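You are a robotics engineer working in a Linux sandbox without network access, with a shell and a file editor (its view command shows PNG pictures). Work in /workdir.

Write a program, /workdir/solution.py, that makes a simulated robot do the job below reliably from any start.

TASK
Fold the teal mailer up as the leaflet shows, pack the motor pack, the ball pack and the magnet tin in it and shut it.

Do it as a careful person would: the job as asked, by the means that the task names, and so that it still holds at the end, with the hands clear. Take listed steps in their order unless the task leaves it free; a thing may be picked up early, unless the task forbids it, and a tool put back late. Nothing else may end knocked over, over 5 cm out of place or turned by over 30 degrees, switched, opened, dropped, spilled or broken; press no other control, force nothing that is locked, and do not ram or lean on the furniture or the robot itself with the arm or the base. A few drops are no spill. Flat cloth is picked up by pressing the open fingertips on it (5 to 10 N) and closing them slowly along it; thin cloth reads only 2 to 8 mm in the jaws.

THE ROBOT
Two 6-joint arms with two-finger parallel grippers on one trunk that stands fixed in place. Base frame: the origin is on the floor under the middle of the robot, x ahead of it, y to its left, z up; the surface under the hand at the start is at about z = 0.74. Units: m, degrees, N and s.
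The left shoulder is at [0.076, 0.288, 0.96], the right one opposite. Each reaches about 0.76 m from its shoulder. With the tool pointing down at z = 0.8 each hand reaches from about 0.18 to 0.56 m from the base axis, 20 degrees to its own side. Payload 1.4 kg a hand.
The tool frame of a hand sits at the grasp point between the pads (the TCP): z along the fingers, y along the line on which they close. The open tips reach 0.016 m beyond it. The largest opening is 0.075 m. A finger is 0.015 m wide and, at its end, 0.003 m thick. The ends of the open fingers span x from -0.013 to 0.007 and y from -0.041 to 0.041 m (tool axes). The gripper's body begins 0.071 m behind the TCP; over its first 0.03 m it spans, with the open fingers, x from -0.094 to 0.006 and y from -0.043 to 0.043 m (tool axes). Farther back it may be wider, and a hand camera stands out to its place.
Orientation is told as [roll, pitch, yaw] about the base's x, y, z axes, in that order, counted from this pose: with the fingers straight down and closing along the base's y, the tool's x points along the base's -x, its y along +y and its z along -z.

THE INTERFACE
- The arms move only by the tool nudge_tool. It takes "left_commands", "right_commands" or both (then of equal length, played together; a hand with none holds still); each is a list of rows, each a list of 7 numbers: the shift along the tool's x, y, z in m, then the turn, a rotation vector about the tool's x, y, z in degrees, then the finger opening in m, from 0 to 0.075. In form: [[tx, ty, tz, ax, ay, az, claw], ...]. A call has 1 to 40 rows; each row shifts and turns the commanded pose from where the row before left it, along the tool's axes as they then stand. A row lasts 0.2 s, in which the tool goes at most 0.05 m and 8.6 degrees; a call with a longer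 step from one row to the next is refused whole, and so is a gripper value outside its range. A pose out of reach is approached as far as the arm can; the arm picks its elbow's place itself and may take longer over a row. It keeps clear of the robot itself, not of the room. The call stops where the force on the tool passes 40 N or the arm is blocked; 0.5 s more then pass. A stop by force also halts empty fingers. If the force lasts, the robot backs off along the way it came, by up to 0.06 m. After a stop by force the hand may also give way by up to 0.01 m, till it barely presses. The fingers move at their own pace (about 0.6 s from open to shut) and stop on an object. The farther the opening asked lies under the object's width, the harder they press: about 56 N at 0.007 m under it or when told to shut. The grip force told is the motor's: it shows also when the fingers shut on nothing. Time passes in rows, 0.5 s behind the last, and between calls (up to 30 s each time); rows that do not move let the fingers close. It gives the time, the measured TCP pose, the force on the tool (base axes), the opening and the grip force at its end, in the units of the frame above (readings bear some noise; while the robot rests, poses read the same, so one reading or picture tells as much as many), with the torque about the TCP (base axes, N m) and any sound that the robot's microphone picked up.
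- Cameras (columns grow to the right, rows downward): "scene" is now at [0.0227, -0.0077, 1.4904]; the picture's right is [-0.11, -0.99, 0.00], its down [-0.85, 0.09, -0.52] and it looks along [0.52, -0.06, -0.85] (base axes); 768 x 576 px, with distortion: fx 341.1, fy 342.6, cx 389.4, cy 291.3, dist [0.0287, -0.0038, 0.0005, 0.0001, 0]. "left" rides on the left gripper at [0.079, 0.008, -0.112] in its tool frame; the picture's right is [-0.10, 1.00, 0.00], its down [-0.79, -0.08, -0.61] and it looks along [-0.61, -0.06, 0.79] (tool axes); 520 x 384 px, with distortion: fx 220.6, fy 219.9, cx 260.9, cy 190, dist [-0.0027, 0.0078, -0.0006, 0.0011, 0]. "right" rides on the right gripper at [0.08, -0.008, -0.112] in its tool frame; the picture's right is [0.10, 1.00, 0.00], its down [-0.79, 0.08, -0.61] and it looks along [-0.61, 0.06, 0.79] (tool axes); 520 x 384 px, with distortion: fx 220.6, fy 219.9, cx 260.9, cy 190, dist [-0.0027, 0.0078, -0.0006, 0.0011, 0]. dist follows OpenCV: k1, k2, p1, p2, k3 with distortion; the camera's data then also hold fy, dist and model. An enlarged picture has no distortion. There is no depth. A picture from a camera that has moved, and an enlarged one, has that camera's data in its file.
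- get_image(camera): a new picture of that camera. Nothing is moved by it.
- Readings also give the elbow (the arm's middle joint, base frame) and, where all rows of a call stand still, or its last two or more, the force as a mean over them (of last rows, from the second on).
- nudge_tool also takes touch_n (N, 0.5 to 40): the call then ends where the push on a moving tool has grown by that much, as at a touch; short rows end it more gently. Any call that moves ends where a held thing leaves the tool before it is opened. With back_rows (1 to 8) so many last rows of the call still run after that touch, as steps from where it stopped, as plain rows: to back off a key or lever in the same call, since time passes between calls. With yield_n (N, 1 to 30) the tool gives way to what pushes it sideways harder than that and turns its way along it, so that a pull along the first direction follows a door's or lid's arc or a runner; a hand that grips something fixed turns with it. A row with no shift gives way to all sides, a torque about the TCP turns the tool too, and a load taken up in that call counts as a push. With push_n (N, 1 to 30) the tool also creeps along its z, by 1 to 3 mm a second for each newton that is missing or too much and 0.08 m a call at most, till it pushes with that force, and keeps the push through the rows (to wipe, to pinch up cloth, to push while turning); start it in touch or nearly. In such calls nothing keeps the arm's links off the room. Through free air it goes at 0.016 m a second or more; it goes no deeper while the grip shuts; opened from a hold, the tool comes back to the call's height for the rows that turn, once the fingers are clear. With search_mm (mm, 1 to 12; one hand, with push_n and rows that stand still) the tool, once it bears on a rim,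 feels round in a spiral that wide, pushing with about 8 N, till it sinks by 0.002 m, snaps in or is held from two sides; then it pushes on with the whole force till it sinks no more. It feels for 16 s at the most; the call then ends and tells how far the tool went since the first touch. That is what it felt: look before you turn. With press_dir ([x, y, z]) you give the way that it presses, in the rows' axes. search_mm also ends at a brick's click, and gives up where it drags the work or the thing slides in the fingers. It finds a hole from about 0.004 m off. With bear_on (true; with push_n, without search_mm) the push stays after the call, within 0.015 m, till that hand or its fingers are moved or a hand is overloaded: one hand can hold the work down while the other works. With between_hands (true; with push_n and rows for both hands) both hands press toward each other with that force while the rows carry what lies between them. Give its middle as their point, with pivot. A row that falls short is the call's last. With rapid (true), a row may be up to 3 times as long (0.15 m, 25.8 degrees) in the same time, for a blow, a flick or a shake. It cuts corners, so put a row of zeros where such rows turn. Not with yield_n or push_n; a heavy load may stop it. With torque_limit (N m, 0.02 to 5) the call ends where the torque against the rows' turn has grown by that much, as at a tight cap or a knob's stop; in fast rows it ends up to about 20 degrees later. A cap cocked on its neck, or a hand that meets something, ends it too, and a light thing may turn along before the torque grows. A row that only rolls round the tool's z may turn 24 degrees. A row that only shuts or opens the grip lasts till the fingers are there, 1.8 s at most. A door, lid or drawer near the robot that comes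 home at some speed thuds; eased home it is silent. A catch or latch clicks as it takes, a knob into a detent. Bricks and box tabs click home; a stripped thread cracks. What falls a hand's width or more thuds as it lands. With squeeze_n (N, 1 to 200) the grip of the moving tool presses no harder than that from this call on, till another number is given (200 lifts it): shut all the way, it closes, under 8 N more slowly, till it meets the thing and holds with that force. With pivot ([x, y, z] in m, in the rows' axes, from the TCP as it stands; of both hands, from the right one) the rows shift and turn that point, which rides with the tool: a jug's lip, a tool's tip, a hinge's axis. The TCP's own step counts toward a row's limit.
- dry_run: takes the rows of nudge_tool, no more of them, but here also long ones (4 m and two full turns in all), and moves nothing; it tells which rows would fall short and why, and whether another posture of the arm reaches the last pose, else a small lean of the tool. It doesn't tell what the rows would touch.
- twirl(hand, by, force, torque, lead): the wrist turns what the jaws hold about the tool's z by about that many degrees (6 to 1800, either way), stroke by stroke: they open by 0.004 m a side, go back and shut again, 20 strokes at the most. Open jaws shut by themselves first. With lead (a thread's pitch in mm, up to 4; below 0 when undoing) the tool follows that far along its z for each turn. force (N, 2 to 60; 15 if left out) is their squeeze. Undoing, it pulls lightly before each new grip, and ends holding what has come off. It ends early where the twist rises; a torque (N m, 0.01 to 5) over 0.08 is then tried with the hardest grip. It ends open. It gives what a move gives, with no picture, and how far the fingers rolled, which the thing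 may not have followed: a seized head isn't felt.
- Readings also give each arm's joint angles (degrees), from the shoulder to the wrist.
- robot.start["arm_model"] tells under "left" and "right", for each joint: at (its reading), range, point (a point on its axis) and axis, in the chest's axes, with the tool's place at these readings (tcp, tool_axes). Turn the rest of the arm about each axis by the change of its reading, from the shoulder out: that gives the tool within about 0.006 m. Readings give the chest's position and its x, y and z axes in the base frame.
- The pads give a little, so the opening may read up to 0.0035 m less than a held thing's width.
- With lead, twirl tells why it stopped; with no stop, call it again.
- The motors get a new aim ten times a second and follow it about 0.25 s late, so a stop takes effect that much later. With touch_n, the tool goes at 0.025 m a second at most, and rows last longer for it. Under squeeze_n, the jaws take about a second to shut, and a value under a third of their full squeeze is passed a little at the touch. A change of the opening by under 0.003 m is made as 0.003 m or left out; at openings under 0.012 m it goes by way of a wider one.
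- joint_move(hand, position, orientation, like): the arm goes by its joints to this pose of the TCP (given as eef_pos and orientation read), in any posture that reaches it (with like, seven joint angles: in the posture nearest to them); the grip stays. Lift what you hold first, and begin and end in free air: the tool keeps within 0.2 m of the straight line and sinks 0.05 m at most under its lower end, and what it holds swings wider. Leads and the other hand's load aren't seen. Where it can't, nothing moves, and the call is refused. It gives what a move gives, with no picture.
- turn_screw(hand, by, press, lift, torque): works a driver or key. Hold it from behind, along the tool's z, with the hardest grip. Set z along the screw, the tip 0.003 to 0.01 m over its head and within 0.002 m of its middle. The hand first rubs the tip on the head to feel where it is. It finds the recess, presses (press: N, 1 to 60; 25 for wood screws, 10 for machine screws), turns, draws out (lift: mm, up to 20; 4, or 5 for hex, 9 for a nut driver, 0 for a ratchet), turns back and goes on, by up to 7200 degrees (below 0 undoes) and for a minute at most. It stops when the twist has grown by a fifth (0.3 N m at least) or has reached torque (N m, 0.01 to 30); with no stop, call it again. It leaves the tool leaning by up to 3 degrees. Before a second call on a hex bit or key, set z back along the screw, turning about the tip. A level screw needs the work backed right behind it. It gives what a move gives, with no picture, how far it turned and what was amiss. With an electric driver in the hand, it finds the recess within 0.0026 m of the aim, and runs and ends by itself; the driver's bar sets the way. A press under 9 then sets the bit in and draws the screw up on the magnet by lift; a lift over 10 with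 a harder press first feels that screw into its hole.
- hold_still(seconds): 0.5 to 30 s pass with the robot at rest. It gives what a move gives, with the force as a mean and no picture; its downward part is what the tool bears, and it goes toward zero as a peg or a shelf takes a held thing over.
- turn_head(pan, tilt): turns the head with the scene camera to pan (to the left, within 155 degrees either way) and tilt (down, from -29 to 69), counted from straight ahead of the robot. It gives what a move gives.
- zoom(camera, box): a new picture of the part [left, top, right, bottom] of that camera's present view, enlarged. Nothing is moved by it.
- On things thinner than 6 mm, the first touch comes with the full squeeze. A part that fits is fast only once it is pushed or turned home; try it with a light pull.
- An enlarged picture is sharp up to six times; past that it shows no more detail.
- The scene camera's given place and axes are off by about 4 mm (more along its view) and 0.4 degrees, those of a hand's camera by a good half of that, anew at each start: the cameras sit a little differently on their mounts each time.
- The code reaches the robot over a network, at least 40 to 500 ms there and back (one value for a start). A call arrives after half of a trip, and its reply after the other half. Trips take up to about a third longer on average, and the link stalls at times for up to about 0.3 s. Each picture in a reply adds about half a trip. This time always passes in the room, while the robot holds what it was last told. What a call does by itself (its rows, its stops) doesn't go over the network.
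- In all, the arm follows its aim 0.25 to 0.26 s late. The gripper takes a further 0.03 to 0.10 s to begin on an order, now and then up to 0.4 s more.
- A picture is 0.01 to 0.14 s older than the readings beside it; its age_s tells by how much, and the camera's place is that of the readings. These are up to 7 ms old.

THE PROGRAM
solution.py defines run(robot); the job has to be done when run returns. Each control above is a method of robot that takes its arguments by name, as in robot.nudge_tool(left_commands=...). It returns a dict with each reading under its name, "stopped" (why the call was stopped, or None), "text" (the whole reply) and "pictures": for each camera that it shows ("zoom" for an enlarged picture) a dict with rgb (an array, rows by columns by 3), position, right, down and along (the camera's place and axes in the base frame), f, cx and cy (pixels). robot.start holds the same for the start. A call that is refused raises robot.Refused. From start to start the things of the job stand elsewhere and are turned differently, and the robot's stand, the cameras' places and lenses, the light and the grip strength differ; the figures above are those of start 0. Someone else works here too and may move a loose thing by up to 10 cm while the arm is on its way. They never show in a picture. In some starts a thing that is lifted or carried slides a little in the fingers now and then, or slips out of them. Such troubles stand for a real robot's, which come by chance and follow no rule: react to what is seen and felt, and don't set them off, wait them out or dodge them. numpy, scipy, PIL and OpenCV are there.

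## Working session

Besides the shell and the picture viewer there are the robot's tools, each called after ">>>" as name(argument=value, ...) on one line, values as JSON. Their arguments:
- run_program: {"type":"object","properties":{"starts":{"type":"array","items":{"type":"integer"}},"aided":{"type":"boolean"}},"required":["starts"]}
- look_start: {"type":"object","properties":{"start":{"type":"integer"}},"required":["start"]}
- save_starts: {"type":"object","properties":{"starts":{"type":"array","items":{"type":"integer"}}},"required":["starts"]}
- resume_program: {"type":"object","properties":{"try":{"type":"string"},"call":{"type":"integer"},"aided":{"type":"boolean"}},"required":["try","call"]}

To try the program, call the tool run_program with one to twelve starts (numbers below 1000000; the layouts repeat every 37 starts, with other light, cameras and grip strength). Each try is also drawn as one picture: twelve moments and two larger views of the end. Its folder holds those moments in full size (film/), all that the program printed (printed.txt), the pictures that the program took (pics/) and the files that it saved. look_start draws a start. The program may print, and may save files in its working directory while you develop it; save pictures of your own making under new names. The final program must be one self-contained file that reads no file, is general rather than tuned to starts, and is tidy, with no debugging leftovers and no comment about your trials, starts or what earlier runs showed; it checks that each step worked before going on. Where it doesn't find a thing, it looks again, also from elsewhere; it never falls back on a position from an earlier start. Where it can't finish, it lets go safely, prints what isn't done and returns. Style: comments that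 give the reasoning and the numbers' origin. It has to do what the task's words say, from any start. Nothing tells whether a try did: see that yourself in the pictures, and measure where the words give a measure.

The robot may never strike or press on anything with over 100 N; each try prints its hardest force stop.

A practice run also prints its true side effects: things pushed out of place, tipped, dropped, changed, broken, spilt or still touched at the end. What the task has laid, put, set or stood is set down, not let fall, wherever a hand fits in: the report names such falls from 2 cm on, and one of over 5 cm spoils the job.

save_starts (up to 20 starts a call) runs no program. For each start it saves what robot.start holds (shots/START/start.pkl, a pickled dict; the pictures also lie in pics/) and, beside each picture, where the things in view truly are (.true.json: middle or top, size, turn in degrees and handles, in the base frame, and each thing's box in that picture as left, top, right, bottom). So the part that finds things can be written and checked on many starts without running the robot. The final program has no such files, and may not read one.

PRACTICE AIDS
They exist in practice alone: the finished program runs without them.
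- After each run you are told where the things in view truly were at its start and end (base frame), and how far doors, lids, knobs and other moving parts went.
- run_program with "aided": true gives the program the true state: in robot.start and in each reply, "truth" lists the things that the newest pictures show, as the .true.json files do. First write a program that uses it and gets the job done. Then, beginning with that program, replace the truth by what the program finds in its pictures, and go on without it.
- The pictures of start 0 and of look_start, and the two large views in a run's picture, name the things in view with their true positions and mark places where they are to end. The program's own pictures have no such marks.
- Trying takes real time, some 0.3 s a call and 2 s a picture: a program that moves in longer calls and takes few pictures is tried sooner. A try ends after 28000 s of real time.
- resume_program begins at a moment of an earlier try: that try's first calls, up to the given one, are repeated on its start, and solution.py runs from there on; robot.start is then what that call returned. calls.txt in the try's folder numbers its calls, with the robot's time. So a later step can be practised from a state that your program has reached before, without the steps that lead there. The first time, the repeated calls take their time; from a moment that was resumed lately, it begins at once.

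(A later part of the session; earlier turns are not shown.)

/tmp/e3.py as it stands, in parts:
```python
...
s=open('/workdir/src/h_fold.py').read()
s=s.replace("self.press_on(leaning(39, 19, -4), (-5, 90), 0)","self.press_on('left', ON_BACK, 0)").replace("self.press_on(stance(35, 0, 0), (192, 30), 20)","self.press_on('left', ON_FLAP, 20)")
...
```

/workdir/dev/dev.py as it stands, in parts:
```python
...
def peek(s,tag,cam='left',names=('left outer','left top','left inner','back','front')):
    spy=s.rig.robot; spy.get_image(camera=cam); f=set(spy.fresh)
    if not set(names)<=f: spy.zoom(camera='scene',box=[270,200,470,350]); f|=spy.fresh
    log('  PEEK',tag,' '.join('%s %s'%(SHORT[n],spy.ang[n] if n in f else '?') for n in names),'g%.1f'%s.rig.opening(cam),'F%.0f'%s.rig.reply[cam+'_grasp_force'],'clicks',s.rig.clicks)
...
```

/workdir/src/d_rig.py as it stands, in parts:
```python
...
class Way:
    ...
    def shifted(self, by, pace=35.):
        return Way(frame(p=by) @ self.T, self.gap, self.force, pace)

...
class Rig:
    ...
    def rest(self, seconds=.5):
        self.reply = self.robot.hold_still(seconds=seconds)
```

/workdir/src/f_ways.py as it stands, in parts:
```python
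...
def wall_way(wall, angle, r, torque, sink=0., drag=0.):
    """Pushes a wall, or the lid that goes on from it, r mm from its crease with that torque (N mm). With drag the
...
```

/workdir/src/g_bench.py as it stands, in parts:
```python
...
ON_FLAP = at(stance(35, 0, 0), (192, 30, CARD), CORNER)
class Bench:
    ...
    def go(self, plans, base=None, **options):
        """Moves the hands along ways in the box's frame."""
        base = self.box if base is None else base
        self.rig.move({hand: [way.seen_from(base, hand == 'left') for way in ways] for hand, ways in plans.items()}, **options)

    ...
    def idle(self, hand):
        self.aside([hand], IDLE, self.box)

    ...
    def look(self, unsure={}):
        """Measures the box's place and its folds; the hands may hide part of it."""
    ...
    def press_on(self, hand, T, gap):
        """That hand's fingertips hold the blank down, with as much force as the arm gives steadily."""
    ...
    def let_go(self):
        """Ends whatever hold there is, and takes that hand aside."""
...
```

```bash
cd /workdir; cat src/f_ways.py; cat dev/dev.py
```

```text
# Ways are written in the box's frame for the right hand; the left one mirrors them. The stances were chosen with the
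# arm's model, so that fingers, gripper, camera and wrist clear the card and the joints stay off their limits.
CORNER = np.array([6., 0, 0])   # of the fingertip, on the camera's side: it is lowest when the hand leans that way


def thickness(depth):
    """Of one finger, this far from its tip."""
    return np.interp(depth, [0, 26, 71], [1.9, 6.5, 24])


def finger_points():
    """The edges of one finger near its end, in tool axes with its inner face at y = 0."""
    depth = np.arange(0, 60.)
    return np.concatenate([np.c_[x + 0 * depth, y + 0 * depth, -depth] for x in (6, -5 - .95 * depth) for y in (0, thickness(depth))])


FINGER = finger_points()


def at(R, point, tip=(0, 0, 0)):
    """Frame with axes R that brings this place of the fingertip (tool axes) to the point."""
    return frame(R, np.asarray(point, float) - R @ np.asarray(tip, float))


def leaning(x, y, camera):
    """The stance in which the hand leans by so many degrees toward the box's X and Y."""
    return stance(np.hypot(x, y), np.degrees(np.arctan2(y, x)), camera)


def keyed(keys, angle):
    """The stance at this angle of a crease, from rows of an angle and the three numbers of leaning()."""
    keys = np.array(keys, float)
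    return leaning(*[np.interp(angle, keys[:, 0], keys[:, i]) for i in (1, 2, 3)])


def through(keys, count):
    """So many rows, evenly spread over the given ones."""
    return np.array([np.interp(np.linspace(0, len(keys) - 1, count), range(len(keys)), key) for key in zip(*keys)]).T


def ramp(T, gap, first, last, rows=4):
    """Ways that stay at T while the force changes."""
    return [Way(T, gap, force) for force in np.linspace(first, last, rows + 1)[1:]]


def pressing(T, force, gap=0., high=50):
    """Down onto T. The tips touch before the force grows, or the soft wrist would swing them aside."""
    return [Way(frame(p=z * EZ) @ T, gap, pace=pace) for z, pace in ((high, 35), (6, 20), (-2, 4))] + ramp(T, gap, -4 * EZ, -force * EZ, 5)


def lifting(T, force, gap=0., high=50):
    return ramp(T, gap, -force * EZ, 0 * EZ, 3) + [Way(frame(p=z * EZ) @ T, gap, pace=pace) for z, pace in ((6, 4), (high, 35))]


def withdrawn(way, by):
    return Way(way.T @ frame(p=-by * EZ), way.gap)


def behind(folds, name, R, point, sink=0.):
    """The frame at which the shut fingers just touch a panel's outer face, their tips by that point of it or lower."""
    F = panel_frames(folds)[name]
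    T = frame(R, place(F, (*point, 0)) - sink * EZ)
    local = place(inv(F) @ T, np.r_[FINGER, FINGER * [1, -1, 1]])
    return frame(p=-F[:3, 2] * local[in_panel(name, local), 2].max()) @ T


def pushing(folds, name, angle, R, point, force, clear=0., drag=0.):
    """Pushes on the outer face of a panel that stands at this angle, or stays clear of it by so much. Drag is the
    share of the push that friction is to add downward."""
    folds = {**folds, name: angle}
    normal = panel_frames(folds)[name][:3, 2]
    return Way(frame(p=-clear * normal) @ behind(folds, name, R, point), force=force * (normal - drag * EZ), pace=12)


def pinch(point, bearing, side=1):
    """Fingers on both faces of the flat blank, pointing along that bearing."""
    z = np.array([cosd(bearing), sind(bearing), 0])
    return frame(np.c_[np.cross(-side * EZ, z), -side * EZ, z], (*point, CARD / 2))


def front_edge(folds):
    """The lower rim of the blank's front edge, right of the notch."""
    return place(panel_frames(folds)['front'], (30, -116.7, 0))


WALL_STANCES = {'front': [(70, 33, -2, 0), (110, 28, -10, -10), (150, 20, -20, -20)],
                'back': [(45, 52, -14, 0), (80, 45, -8, 0), (122, 38, 15, 0), (130, 33, 16, -5), (152, 20, 14, -15)]}


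def wall_way(wall, angle, r, torque, sink=0., drag=0.):
    """Pushes a wall, or the lid that goes on from it, r mm from its crease with that torque (N mm). With drag the
    push is turned downward, so that friction on the table takes it and the blank does not slide."""
    push = torque / r
    folds = {wall: angle, 'lid': push * max(r - 63, 0) / 23}   # the lid's fresh crease gives a degree for 23 N mm
    name = wall if r < 63 else 'lid' if r < 168 else 'tuck'
    normal = panel_frames(folds)[name][:3, 2]
    way = unit(normal - drag * EZ)
    T = behind(folds, name, keyed(WALL_STANCES[wall], angle), (35, -54 - r) if wall == 'front' else (15, 54 + r), sink)
    return Way(T, force=push * way / (way @ normal), pace=20)


# The back ear starts out behind the wall, under the wing: the hand swings it out with its camera turned away.
EAR_STANCES = {'front': [(-28, 45, -9, 0), (90, 47, -13, 0), (120, 45, -5, 0), (148, 35, 10, 8)],
               'behind': [(-30, 52, -10, -90), (30, 50, -20, -100), (60, 46, -28, -112), (105, 44, -36, -120)],
               'back': [(30, 50, -30, 10), (60, 42, -27, 2), (90, 32, -25, 0), (120, 32, -22, 0), (148, 35, -26, -4)]}
SIDE_STANCES = [(0, 52, -8, 275), (45, 50, -10, 272), (90, 35, -18, 270), (130, 22, -24, 270), (180, 8, -28, 270), (215, 0, -33, 270)]
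OUTSIDE = 99.8   # X of a standing side wall's outer face
SIDE_CREASES = ('outer', 'top', 'inner')


def rolled(angle):
    """A side flap's creases when they add up to this angle: the outer wall goes first, the other two share the rest."""
    outer = min(90., angle - min(angle, 15) * .9)
    return outer, (angle - outer) / 2, (angle - outer) / 2


def side_way(creases):
    """Rolls the side flap on from these angles. Past 180 degrees in all, the open jaws are astride the wall and
    draw the flap in."""
    angle, folds = sum(creases), {'right ' + name: a for name, a in zip(SIDE_CREASES, creases)}
    R, F = keyed(SIDE_STANCES, angle), panel_frames(folds)['right inner']
    force = np.interp(angle, [0, 25, 100, 125, 180, 230, 270], [.5, 1.8, 1.8, 4, 4, 3, 0]) * F[:3, 2]
    if angle <= 180:
        gap = np.interp(angle, [120, 170], [0, 62])
        return Way(behind(folds, 'right inner', R, (212, -6)) @ frame(p=gap / 2 * np.sign(R[0, 1]) * EY), gap, force, pace=10)
    inner, outer = place(F, (212, -6, 0)), OUTSIDE + np.interp(angle, [180, 195, 225], [10, 8, 0])
    return Way(frame(R, ((outer + inner[0]) / 2, -6, inner[2] + 2)), outer - inner[0], force * [0, 0, 1], pace=6)


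def outer_way(angle):
    """With the jaws wide open, the outer fingertip pushes the side's outer wall up to this angle."""
    R = keyed(SIDE_STANCES, np.interp(angle, [45, 90], [0, 110]))
    return Way(behind({'right outer': angle}, 'right outer', R, (150, -10)) @ frame(p=37.5 * np.sign(-R[0, 1]) * EY), 75, pace=10)


def astride(gap, z):
    """Jaws astride the side wall, the outer fingertip on its outer face."""
    return Way(frame(keyed(SIDE_STANCES, 270), (OUTSIDE - gap / 2, -6, z)), gap, pace=6)


ON_TUCK, ON_LID = (10, 222 + 40, 0), (10, 222 - 32, 0)   # where the two fingertips bear while the lid is shut


def corner_way(lid, tuck, gap, lean, on_tuck=0., on_lid=0., about_lid=False):
    """Jaws astride the corner of lid and tuck, pushing on each with so many newtons. The front fingertip is on the
    tuck, or the rear one on the lid."""
    F = panel_frames({'back': 90, 'lid': lid, 'tuck': tuck})
    R = turn(EX * lean) @ stance(38, 0, 0)
    T = at(R, place(F['lid'], ON_LID), (6, -gap / 2, 0)) if about_lid else at(R, place(F['tuck'], ON_TUCK), (6, gap / 2, 0))
    return Way(T, gap, on_tuck * F['tuck'][:3, 2] + on_lid * F['lid'][:3, 2], pace=5)


def corner_grip(tuck):
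    """The opening, and the lean at an upright lid, with which both fingertips touch."""
    F = panel_frames({'back': 90, 'tuck': tuck})
    span = place(F['tuck'], ON_TUCK) - place(F['lid'], ON_LID)
    return np.linalg.norm(span), np.degrees(np.arctan2(-span[2], -span[1]))


# Balls that cover the hand from the middle of the fingers up, in tool axes from the tips: x, y, z, radius.
HAND = np.array([(-12, y, -42, 16) for y in (-30, 30)] + [(x, y, -92, 18) for x in (-80, -44, -8) for y in (-32, 32)]
                + [(40, 0, -118, 12), (85, 0, -137, 26), (-44, 0, -140, 34), (-44, 0, -190, 44)], float)
ROBOT = [(np.eye(4), (-100, -135, -700), (158, 135, 105)), (np.eye(4), (-100, -360, 130), (122, 360, 450))]   # trunk, shoulders


def clearance(T, blocks):
    """How far the hand at T stays from blocks, each given by a frame and two corners."""
    gaps = []
    for F, low, high in blocks:
        local = place(inv(F) @ T, HAND[:, :3])
        gaps.append(np.linalg.norm(local - np.clip(local, low, high), axis=1) - HAND[:, 3])
    return np.min(gaps)


# ---------------------------------------------------------------- development harness
import pickle,zlib,base64,traceback,time,sys
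np.set_printoptions(precision=1,suppress=True,linewidth=220)
SHORT={'bottom':'R','front':'F','back':'B','lid':'LID','tuck':'TK'}
for _s in ('left','right'):
    for _n,_k in (('front ear','FE'),('back ear','BE'),('wing','W'),('outer','O'),('top','T'),('inner','I')): SHORT[f'{_s} {_n}']=_s[0].upper()+_k
def _nm(n): return n[12:].replace('wall top','top').replace(' wall','').replace('lid wing','wing').replace(' flap','')
LOG=open('log.txt','w',buffering=1)
def log(*a): print(*a,file=LOG)
_print=print
def print(*a,**k):
    _print(*a,**k)
    if not k: _print('PRINT',*a,file=LOG)
class Spy:
    def __init__(s,robot): s._r=robot; s.start=robot.start; s.n=0; s.ang={}; s.tb=None; s.items={}; s.fresh=set(); s.eat(robot.start); s.pic=0
    def eat(s,r):
        s.fresh=set()
        for t in r.get('truth',[]):
            if t['name']=='teal mailer': s.tb=(np.array(t['centre'])*1000,t['yaw']+90,t['tilt']); s.fresh.add('box')
            elif 'now' in t: s.ang[_nm(t['name'])]=t['now']; s.fresh.add(_nm(t['name']))
            elif 'centre' in t: s.items[t['name']]=t
    def __getattr__(s,k):
        f=getattr(s._r,k)
        if not callable(f) or k=='Refused': return f
        def g(*a,**kw):
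            s.n+=1; r=f(*a,**kw)
            if k in('zoom','get_image'): s.eat(r)
            extra=[l for l in r['text'].split('\n') if not l.startswith(('time_s','left_','right_','chest','head')) and l.strip() and 'joints allow' not in l and not l.startswith('stops so far')]
            if k not in('zoom','get_image') and extra: log('   !!',s.n,' '.join(extra)[:200])
            return r
        return g
_move=Rig.move
def _logged(rig,plans,**o):
    try: _move(rig,plans,**o)
    finally:
        s=DEV[0]; f=sys._getframe(1)
        while f.f_code.co_name in('go','jaws','idle','park','aside','<dictcomp>') : f=f.f_back
        t='     %s:%d #%d'%(f.f_code.co_name,f.f_lineno,rig.robot.n)
        for h in plans:
            T=s.own(h,rig.where(h)); G=s.own(h,rig.goal[h].T); F=s.box[:3,:3].T@rig.felt(h)*([-1,1,1] if h=='left' else 1)
            t+=' | %s %s e%s f%s'%(h[0],T[:3,3].round().astype(int),T[:3,3]-G[:3,3],F.round().astype(int))
            if rig.goal[h].gap>0 or rig.opening(h)>1: t+=' g%.1f'%rig.opening(h)
        log(re.sub(r'\[ +','[',re.sub(r'(?<=\S)  +',' ',t)))
Rig.move=_logged; DEV=[None]
class Dev(Job):
    def report(s,tag):
        spy=s.rig.robot; t='  ~%s #%d box %s'%(tag,spy.n,table_pose(s.box))
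        if 'box' in spy.fresh: t+=' true-est %s tilt %s'%(np.r_[spy.tb[0][:2],spy.tb[1]]-table_pose(s.box),spy.tb[2])
        tr=dict(spy.ang); fresh=set(spy.fresh)
        if s.folds['back']<20 and 'back' in fresh: tr['bottom']=tr['back']; tr['back']=0; fresh.add('bottom')
        for n in SHORT:
            if n in s.loose() and (abs(s.folds[n])>2.5 or abs(tr.get(n,0))>2.5 and n in fresh):
                t+=' %s %.0f'%(SHORT[n],s.folds[n])+('(%.0f!)'%tr[n] if n in fresh and abs(tr[n]-s.folds[n])>3.5 else '')
        log(re.sub(r'\[ +','[',re.sub(r'(?<=\S)  +',' ',t)))
    def look(s,*a,**k):
        try: e=super().look(*a,**k)
        except Trouble: s.report('LOOKFAIL'); raise
        s.report('%d/%d'%e.support(s.box,s.folds)); return e
    def find_flat(s): super().find_flat(); s.report('flat')
    def calibrate(s): super().calibrate(); log('cal',s.eyes.adjust().round(),'table',s.table_edge,s.far_limit)
    def find_things(s):
        super().find_things(); log('  things',' | '.join('%s %s %.0f m%.1f'%(t.name[:4],v.place.round(),v.bearing,v.misfit)+('' if t.name not in s.rig.robot.items else ' d%s'%(np.array(s.rig.robot.items[t.name]['centre'][:2])*1000-v.place).round()) for t,v in s.seen.items()),'packed',' '.join('%s %s %.0f m%.1f'%(t.name[:4],place(inv(s.box),(*v.place,0))[:2].round(),(v.bearing+90)%180-90,v.misfit) for t,v in s.packed.items()))
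    def next_step(s):
        step=super().next_step(); log('STEP',step and step[0],'#%d'%s.rig.robot.n,'t=%.0f'%s.rig.reply['time_s']); s.save('s%03d'%s.rig.robot.n)
        if step and STOP and re.search(STOP,step[0]): return None
        return step
    def save(s,name):
        spy=s.rig.robot; st=dict(rig={k:v for k,v in s.rig.__dict__.items() if k not in('robot','reply')},reply={k:v for k,v in s.rig.reply.items() if k!='pictures'},
            job={k:v for k,v in s.__dict__.items() if k not in('rig','eyes')},scene={**s.eyes.scene.lens,'rgb':None},err=s.eyes.scene_error,spy=(spy.n,spy.ang,spy.tb,spy.items),blanks=s.eyes.blanks,
            sightings=[({**v.__dict__,'rgb':None,'lens':None},*r) for v,*r in s.eyes.sightings])
        st['rig']['arms']={h:a.__dict__ for h,a in s.rig.arms.items()}; st['rig']['goal']={h:g.__dict__ for h,g in s.rig.goal.items()}
        st['job']['seen']={t.name:tuple(v) for t,v in s.seen.items()}; st['job']['packed']={t.name:tuple(v) for t,v in s.packed.items()}
        open(name+'.state','wb').write(base64.b64encode(zlib.compress(pickle.dumps(st))))
    @classmethod
    def load(c,spy,blob):
        st=pickle.loads(zlib.decompress(base64.b64decode(blob))); s=c.__new__(c); s.__dict__.update(st['job'])
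        def mk(k,d): o=k.__new__(k); o.__dict__.update(d); return o
        N={t.name:t for t in THINGS}; s.seen={N[k]:Seen(*v) for k,v in s.seen.items()}; s.packed={N[k]:Seen(*v) for k,v in s.packed.items()}
        s.rig=mk(Rig,st['rig']); s.rig.robot=spy; s.rig.reply=st['reply']
        s.rig.arms={h:mk(Arm,d) for h,d in s.rig.arms.items()}; s.rig.goal={h:mk(Way,d) for h,d in s.rig.goal.items()}
        s.eyes=mk(Eyes,dict(rig=s.rig,robot=spy,scene=View({**st['scene'],'rgb':np.zeros((576,768,3),np.uint8)}),scene_error=st['err'],sightings=[(mk(View,v),*r) for v,*r in st['sightings']],blanks=st['blanks']))
        spy.n,spy.ang,spy.tb,spy.items=st['spy']
        s.rig.__dict__.setdefault('adrift',set()); s.rig.__dict__.setdefault('clicks',0); s.__dict__.setdefault('tabs',{}); return s
def peek(s,tag,cam='left',names=('left outer','left top','left inner','back','front')):
    spy=s.rig.robot; spy.get_image(camera=cam); f=set(spy.fresh)
    if not set(names)<=f: spy.zoom(camera='scene',box=[270,200,470,350]); f|=spy.fresh
    log('  PEEK',tag,' '.join('%s %s'%(SHORT[n],spy.ang[n] if n in f else '?') for n in names),'g%.1f'%s.rig.opening(cam),'F%.0f'%s.rig.reply[cam+'_grasp_force'],'clicks',s.rig.clicks)
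def run(robot):
    spy=Spy(robot); s=DEV[0]=Dev.load(spy,STATE) if STATE else Dev(spy); t=time.time()
    try:
        (exp if 'exp' in globals() else Job.work)(s); print('DONE')
    except Exception: log(traceback.format_exc()); print(traceback.format_exc()[-300:])
    log('END #%d real %.0f s'%(spy.n,time.time()-t))
```

```bash
cd /workdir; for d in runs/07[0-7]_*; do [ -f $d/log.txt ] && awk -v d=$d '/STEP straighten/{on=1; print d} on&&/straighten_back:/&&/l \[[0-9]+ [0-9-]+ (19|20)[0-9]\]/&&!/\[2[67][0-9] /{print "   " $0} on&&/~/{match($0,/ B [0-9]+(\([0-9]+!\))?( LID [0-9]+)?/); print "     " substr($0,RSTART,RLENGTH)} /STEP fold the left side/{on=0}' $d/log.txt | paste -sd' ' | sed 's/straighten_back:[0-9]* //; s/  */ /g'; done | grep -v '^$' | head -40
```

```text
runs/070_start1 B 82 #154 | l [15 15 196] e[0. 4.4 -1.2] f[1 -2 1] B 92
runs/070_start10 B 110(90!) B 110(90!) B 110(90!) 
runs/070_start16 B 80 #174 | l [14 13 196] e[-1.5 2.8 -0.4] f[1 -2 2] B 91 LID 3
runs/070_start3 B 82 #163 | l [14 14 198] e[-0.5 2.5 1.1] f[-1 -2 -1] B 92 LID 3
runs/070_start5 B 78 #175 | l [17 13 198] e[1.9 3.9 1.3] f[-1 -2 -3] B 90 LID 3
runs/070_start8 B 82 #154 | l [14 16 196] e[-0.8 5.6 -1. ] f[2 -1 2] B 92 LID 3
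runs/070_start9 B 80 LID 3 #161 | l [15 15 197] e[-0.4 4.8 0.2] f[0 -2 1] B 91 LID 3
runs/073_start10 B 75 #162 | l [14 12 198] e[-0.9 4.8 2.1] f[-1 -1 -1] B 87
runs/073_start11 B 82 #179 | l [15 16 194] e[0. 4.8 -2.4] f[2 -2 3] B 91 LID 3
runs/073_start12 B 78 #175 | l [15 14 197] e[-0. 5.1 0.8] f[0 -1 0] B 90 LID 3
runs/073_start14 B 78 #154 | l [17 14 197] e[1.8 4.9 0.2] f[0 -2 -1] B 89 LID 3
runs/073_start17 B 79 #146 | l [15 13 197] e[0.4 3.4 0.6] f[-1 -2 -1] B 91
runs/073_start6 B 82 #195 | l [15 15 197] e[0.4 4. -0.2] f[1 -2 0] B 92
runs/073_start7 B 81 #192 | l [16 15 195] e[1. 4.4 -1.8] f[1 -2 1] B 91 LID 3
runs/073_start9 B 78 #160 | l [13 12 197] e[-1.8 3.6 0.8] f[0 -1 1] B 90 LID 3
runs/076_start18 B 79 #159 | l [16 15 199] e[0.8 5.4 2.3] f[-1 -1 -2] B 91 LID 3
runs/076_start19 B 81 #173 | l [15 16 197] e[0.4 5.5 0.7] f[0 -1 0] B 92 runs/076_start19 B 81 straighten_back:1360 #210 | l [14 17 198] e[-1.2 6.2 1.2] f[0 -2 0] B 93 LID 3
runs/076_start39 B 82 #160 | l [16 17 197] e[0.9 6. -0.1] f[0 -2 1] B 91 LID 3
runs/076_start4 B 81 #153 | l [15 13 197] e[0.1 2.5 0.8] f[-1 -2 -2] B 91 LID 3
runs/076_start42 B 81 #173 | l [14 15 196] e[-1. 4.2 -0.6] f[2 -2 2] B 91 LID 3
runs/076_start43 B 82 #172 | l [13 14 196] e[-2.3 3.2 -1.1] f[2 -2 3] B 92 LID 3
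runs/076_start44 B 79 #179 | l [17 13 198] e[2. 3.7 1.8] f[-2 -1 -3] B 91
runs/076_start52 B 83 #181 | l [14 15 197] e[-0.9 3.6 -0.3] f[1 -2 1] B 91 LID 3
```

```bash
cd /workdir; cat > dev/x_str.py <<'E'
def exp(s):
    N=('back','lid')
    s.let_go(); s.idle('left'); s.press_on('right', ON_FLAP, 20); s.look()
    first=s.folds['back']; peek(s,'before',names=N)
    clear = wall_way('back', first - 5, 200, 0)
    around = [clear.shifted(by) for by in ((180, -60, 50), (30, 0, 50))]
    s.go({'left': [*around, clear]})
    for last,hold in ((86,1),(86,8),(89,1),(89,8),(92,1),(92,8),(95,1),(95,8)):
        s.go({'left':[wall_way('back', a, 200, 7 * (a - first)) for a in np.linspace(first, last, 4)]})
        s.rig.rest(hold); peek(s,'held %d %d'%(last,hold),names=N)
        s.go({'left':[wall_way('back', last-4, 200, 0), clear]}); s.rig.rest(2)
        peek(s,'  free',names=N)
E
./mk runs/076_start19/s164.state '' dev/x_str.py
```

```text
(no output)
```

>>> resume_program(try="076_start19", call=164, aided=true)

```text
start 19: the program ran to its end; ended at 523 s after 58 calls; force stops 0; side effects: mailer right inner is still touched; picture: runs/078_start19/film.png
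truly, at the start (base frame, m): teal mailer middle [0.336, -0.001, 0.741], turned -78.0 degrees; motor pack middle [0.279, 0.287, 0.749], turned -99.0 degrees; teal mailer inside top [0.34, 0.0, 0.743], turned -78.0 degrees; ball pack middle [0.417, 0.238, 0.748], turned 21.0 degrees; magnet tin middle [0.353, -0.45, 0.748], turned -162.0 degrees; teal mailer right outer wall middle [0.363, -0.128, 0.741], turned to -0.0 degrees (shut 90.0, open 0.0); teal mailer right front ear middle [0.278, -0.135, 0.741], turned to -0.0 degrees (shut 90.0, open 0.0); teal mailer right wall top middle [0.37, -0.162, 0.741], turned to 0.0 degrees (shut 90.0, open 0.0); teal mailer right inner wall middle [0.377, -0.196, 0.741], turned to 0.0 degrees (shut 90.0, open 0.0); teal mailer front wall middle [0.252, -0.019, 0.741], turned to 0.0 degrees (shut 90.0, open 0.0); teal mailer right back ear middle [0.443, -0.1, 0.741], turned to 0.0 degrees (shut 90.0, open 0.0); teal mailer back wall middle [0.419, 0.017, 0.741], turned to -0.0 degrees (shut 90.0, open 0.0); teal mailer left outer wall middle [0.308, 0.126, 0.741], turned to -0.0 degrees (shut 90.0, open 0.0); teal mailer left wall top middle [0.301, 0.16, 0.741], turned to 0.0 degrees (shut 90.0, open 0.0); teal mailer left inner wall middle [0.294, 0.194, 0.741], turned to 0.0 degrees (shut 90.0, open 0.0); teal mailer left front ear middle [0.229, 0.097, 0.741], turned to -0.0 degrees (shut 90.0, open 0.0)
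truly, at the end (base frame, m): teal mailer middle [0.383, 0.007, 0.742], turned -89.0 degrees; motor pack middle [0.346, 0.386, 0.749], turned 166.0 degrees; teal mailer inside top [0.387, 0.007, 0.743], turned -89.0 degrees; ball pack middle [0.529, 0.238, 0.748], turned 30.0 degrees; magnet tin middle [0.353, -0.45, 0.748], turned -162.0 degrees; teal mailer right inner wall middle [0.386, -0.192, 0.741], turned to 0.6 degrees (shut 90.0, open 0.0); teal mailer right wall top middle [0.386, -0.158, 0.741], turned to -0.5 degrees (shut 90.0, open 0.0); teal mailer right outer wall middle [0.385, -0.123, 0.742], turned to -0.0 degrees (shut 90.0, open 0.0); teal mailer tuck flap middle [0.425, 0.007, 0.937], turned to 1.2 degrees (shut 90.0, open 0.0); teal mailer right back ear middle [0.414, -0.09, 0.771], turned to 85.2 degrees (shut 90.0, open 0.0); teal mailer right front ear middle [0.354, -0.089, 0.772], turned to 88.2 degrees (shut 90.0, open 0.0); teal mailer lid middle [0.431, 0.008, 0.857], turned to 1.4 degrees (shut 90.0, open 0.0); teal mailer right lid wing middle [0.432, -0.103, 0.857], turned to 0.1 degrees (shut 90.0, open 0.0); teal mailer left lid wing middle [0.429, 0.118, 0.857], turned to 0.1 degrees (shut 90.0, open 0.0); teal mailer back wall middle [0.436, 0.008, 0.773], turned to 92.5 degrees (shut 90.0, open 0.0); teal mailer left back ear middle [0.41, 0.103, 0.771], turned to 87.8 degrees (shut 90.0, open 0.0)
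truly, parts that move: teal mailer right outer wall turns from 90 (shut) to 0 (open) degrees: -0 at the start, -0 to 0.2 on the way, -0 at the end; teal mailer right front ear turns from 90 (shut) to 0 (open) degrees: -0 at the start, -0 to 88.3 on the way, 88.2 at the end; teal mailer right wall top turns from 90 (shut) to 0 (open) degrees: 0 at the start, -0.5 to 0.3 on the way, -0.5 at the end; teal mailer right inner wall turns from 90 (shut) to 0 (open) degrees: 0 at the start, 0 to 0.6 on the way, 0.6 at the end; teal mailer front wall turns from 90 (shut) to 0 (open) degrees: 0 at the start, 0 to 89.9 on the way, 89.8 at the end; teal mailer right back ear turns from 90 (shut) to 0 (open) degrees: 0 at the start, 0 to 85.3 on the way, 85.2 at the end; teal mailer back wall turns from 90 (shut) to 0 (open) degrees: -0 at the start, -0 to 92.6 on the way, 92.5 at the end; teal mailer left outer wall turns from 90 (shut) to 0 (open) degrees: -0 at the start, -0 to 0.3 on the way, 0.3 at the end
DONE
```

```bash
cd /workdir; W=200 dev/lg 078_start19 | grep -v let_go
```

```text
exp:1832 #169 | l [269 -11 191] e[-1.1 -0.7 1.3] f[0 0 -2]
press_on:1090 #170 | r [189 28 4] e[2.3 -2.1 -2.6] f[0 0 -9] g20.0
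press_on:1092 #171 | r [191 25 1] e[1.4 -2.4 -3.3] f[0 0 -18] g20.0
  ~411/465 #172 box [385.6 -0.2 0. ] true-est [-2.6 7.2 1. ] tilt 0 F 89 B 81 LFE 90 LBE 88 RFE 89 RBE 86
  PEEK before B 81.6 LID 0.7 g0.0 F37 clicks 0
exp:1836 #174 | l [15 133 192] e[0.2 -0.7 4. ] f[-2 1 -4]
exp:1838 #175 | l [16 84 200] e[0.6 0.2 0.1] f[0 0 0]
  PEEK held 86 1 B 86.1 LID 0.7 g0.0 F37 clicks 0
exp:1840 #178 | l [16 134 189] e[1.2 -0.2 1.5] f[-1 1 -2]
  PEEK   free B 86.1 LID 0.7 g0.0 F37 clicks 0
exp:1838 #181 | l [16 84 201] e[1.4 0.8 0.6] f[0 0 -1]
  PEEK held 86 8 B 86.1 LID 0.7 g0.0 F37 clicks 0
exp:1840 #184 | l [17 132 188] e[2.3 -1.4 0.6] f[-2 1 -2]
  PEEK   free B 86.1 LID 0.7 g0.0 F37 clicks 0
exp:1838 #187 | l [16 68 204] e[0.9 0.3 2.1] f[-1 0 -2]
  PEEK held 89 1 B 89.1 LID 0.7 g0.0 F37 clicks 0
exp:1840 #190 | l [16 133 190] e[1.1 -0.9 2.1] f[-2 1 -3]
  PEEK   free B 89.1 LID 0.7 g0.0 F37 clicks 0
exp:1838 #193 | l [16 69 202] e[0.9 1. 0. ] f[0 0 0]
  PEEK held 89 8 B 89.2 LID 0.7 g0.0 F37 clicks 0
exp:1840 #196 | l [17 134 190] e[2.4 -0.2 1.8] f[-2 1 -3]
  PEEK   free B 89.2 LID 0.7 g0.0 F37 clicks 0
exp:1838 #199 | l [16 53 203] e[0.7 -0.2 1. ] f[-1 0 -2]
  PEEK held 92 1 B 92.5 LID 1.2 g0.0 F37 clicks 0
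exp:1840 #202 | l [16 133 189] e[0.8 -0.9 1.1] f[-1 1 -2]
  PEEK   free B 92.5 LID 1.2 g0.0 F37 clicks 0
exp:1838 #205 | l [17 52 202] e[1.7 -0.4 0.2] f[-1 0 -2]
  PEEK held 92 8 B 92.5 LID 1.6 g0.0 F37 clicks 0
exp:1840 #208 | l [17 134 191] e[2.1 -0. 2.8] f[-2 1 -4]
  PEEK   free B 92.5 LID 1.5 g0.0 F37 clicks 0
exp:1838 #211 | l [16 40 203] e[1. 1.7 1.7] f[-1 0 -2]
  PEEK held 95 1 B 92.5 LID 4.9 g0.0 F37 clicks 0
exp:1840 #214 | l [17 134 189] e[1.9 0.1 1. ] f[-1 1 -2]
  PEEK   free B 92.5 LID 1.4 g0.0 F36 clicks 0
exp:1838 #217 | l [16 38 202] e[0.6 0.2 1.1] f[-1 0 -2]
  PEEK held 95 8 B 92.6 LID 5.5 g0.0 F36 clicks 0
exp:1840 #220 | l [15 133 190] e[0.2 -1.1 2.6] f[-2 1 -3]
  PEEK   free B 92.5 LID 1.4 g0.0 F38 clicks 0
PRINT DONE
END #222 real 70 s
```

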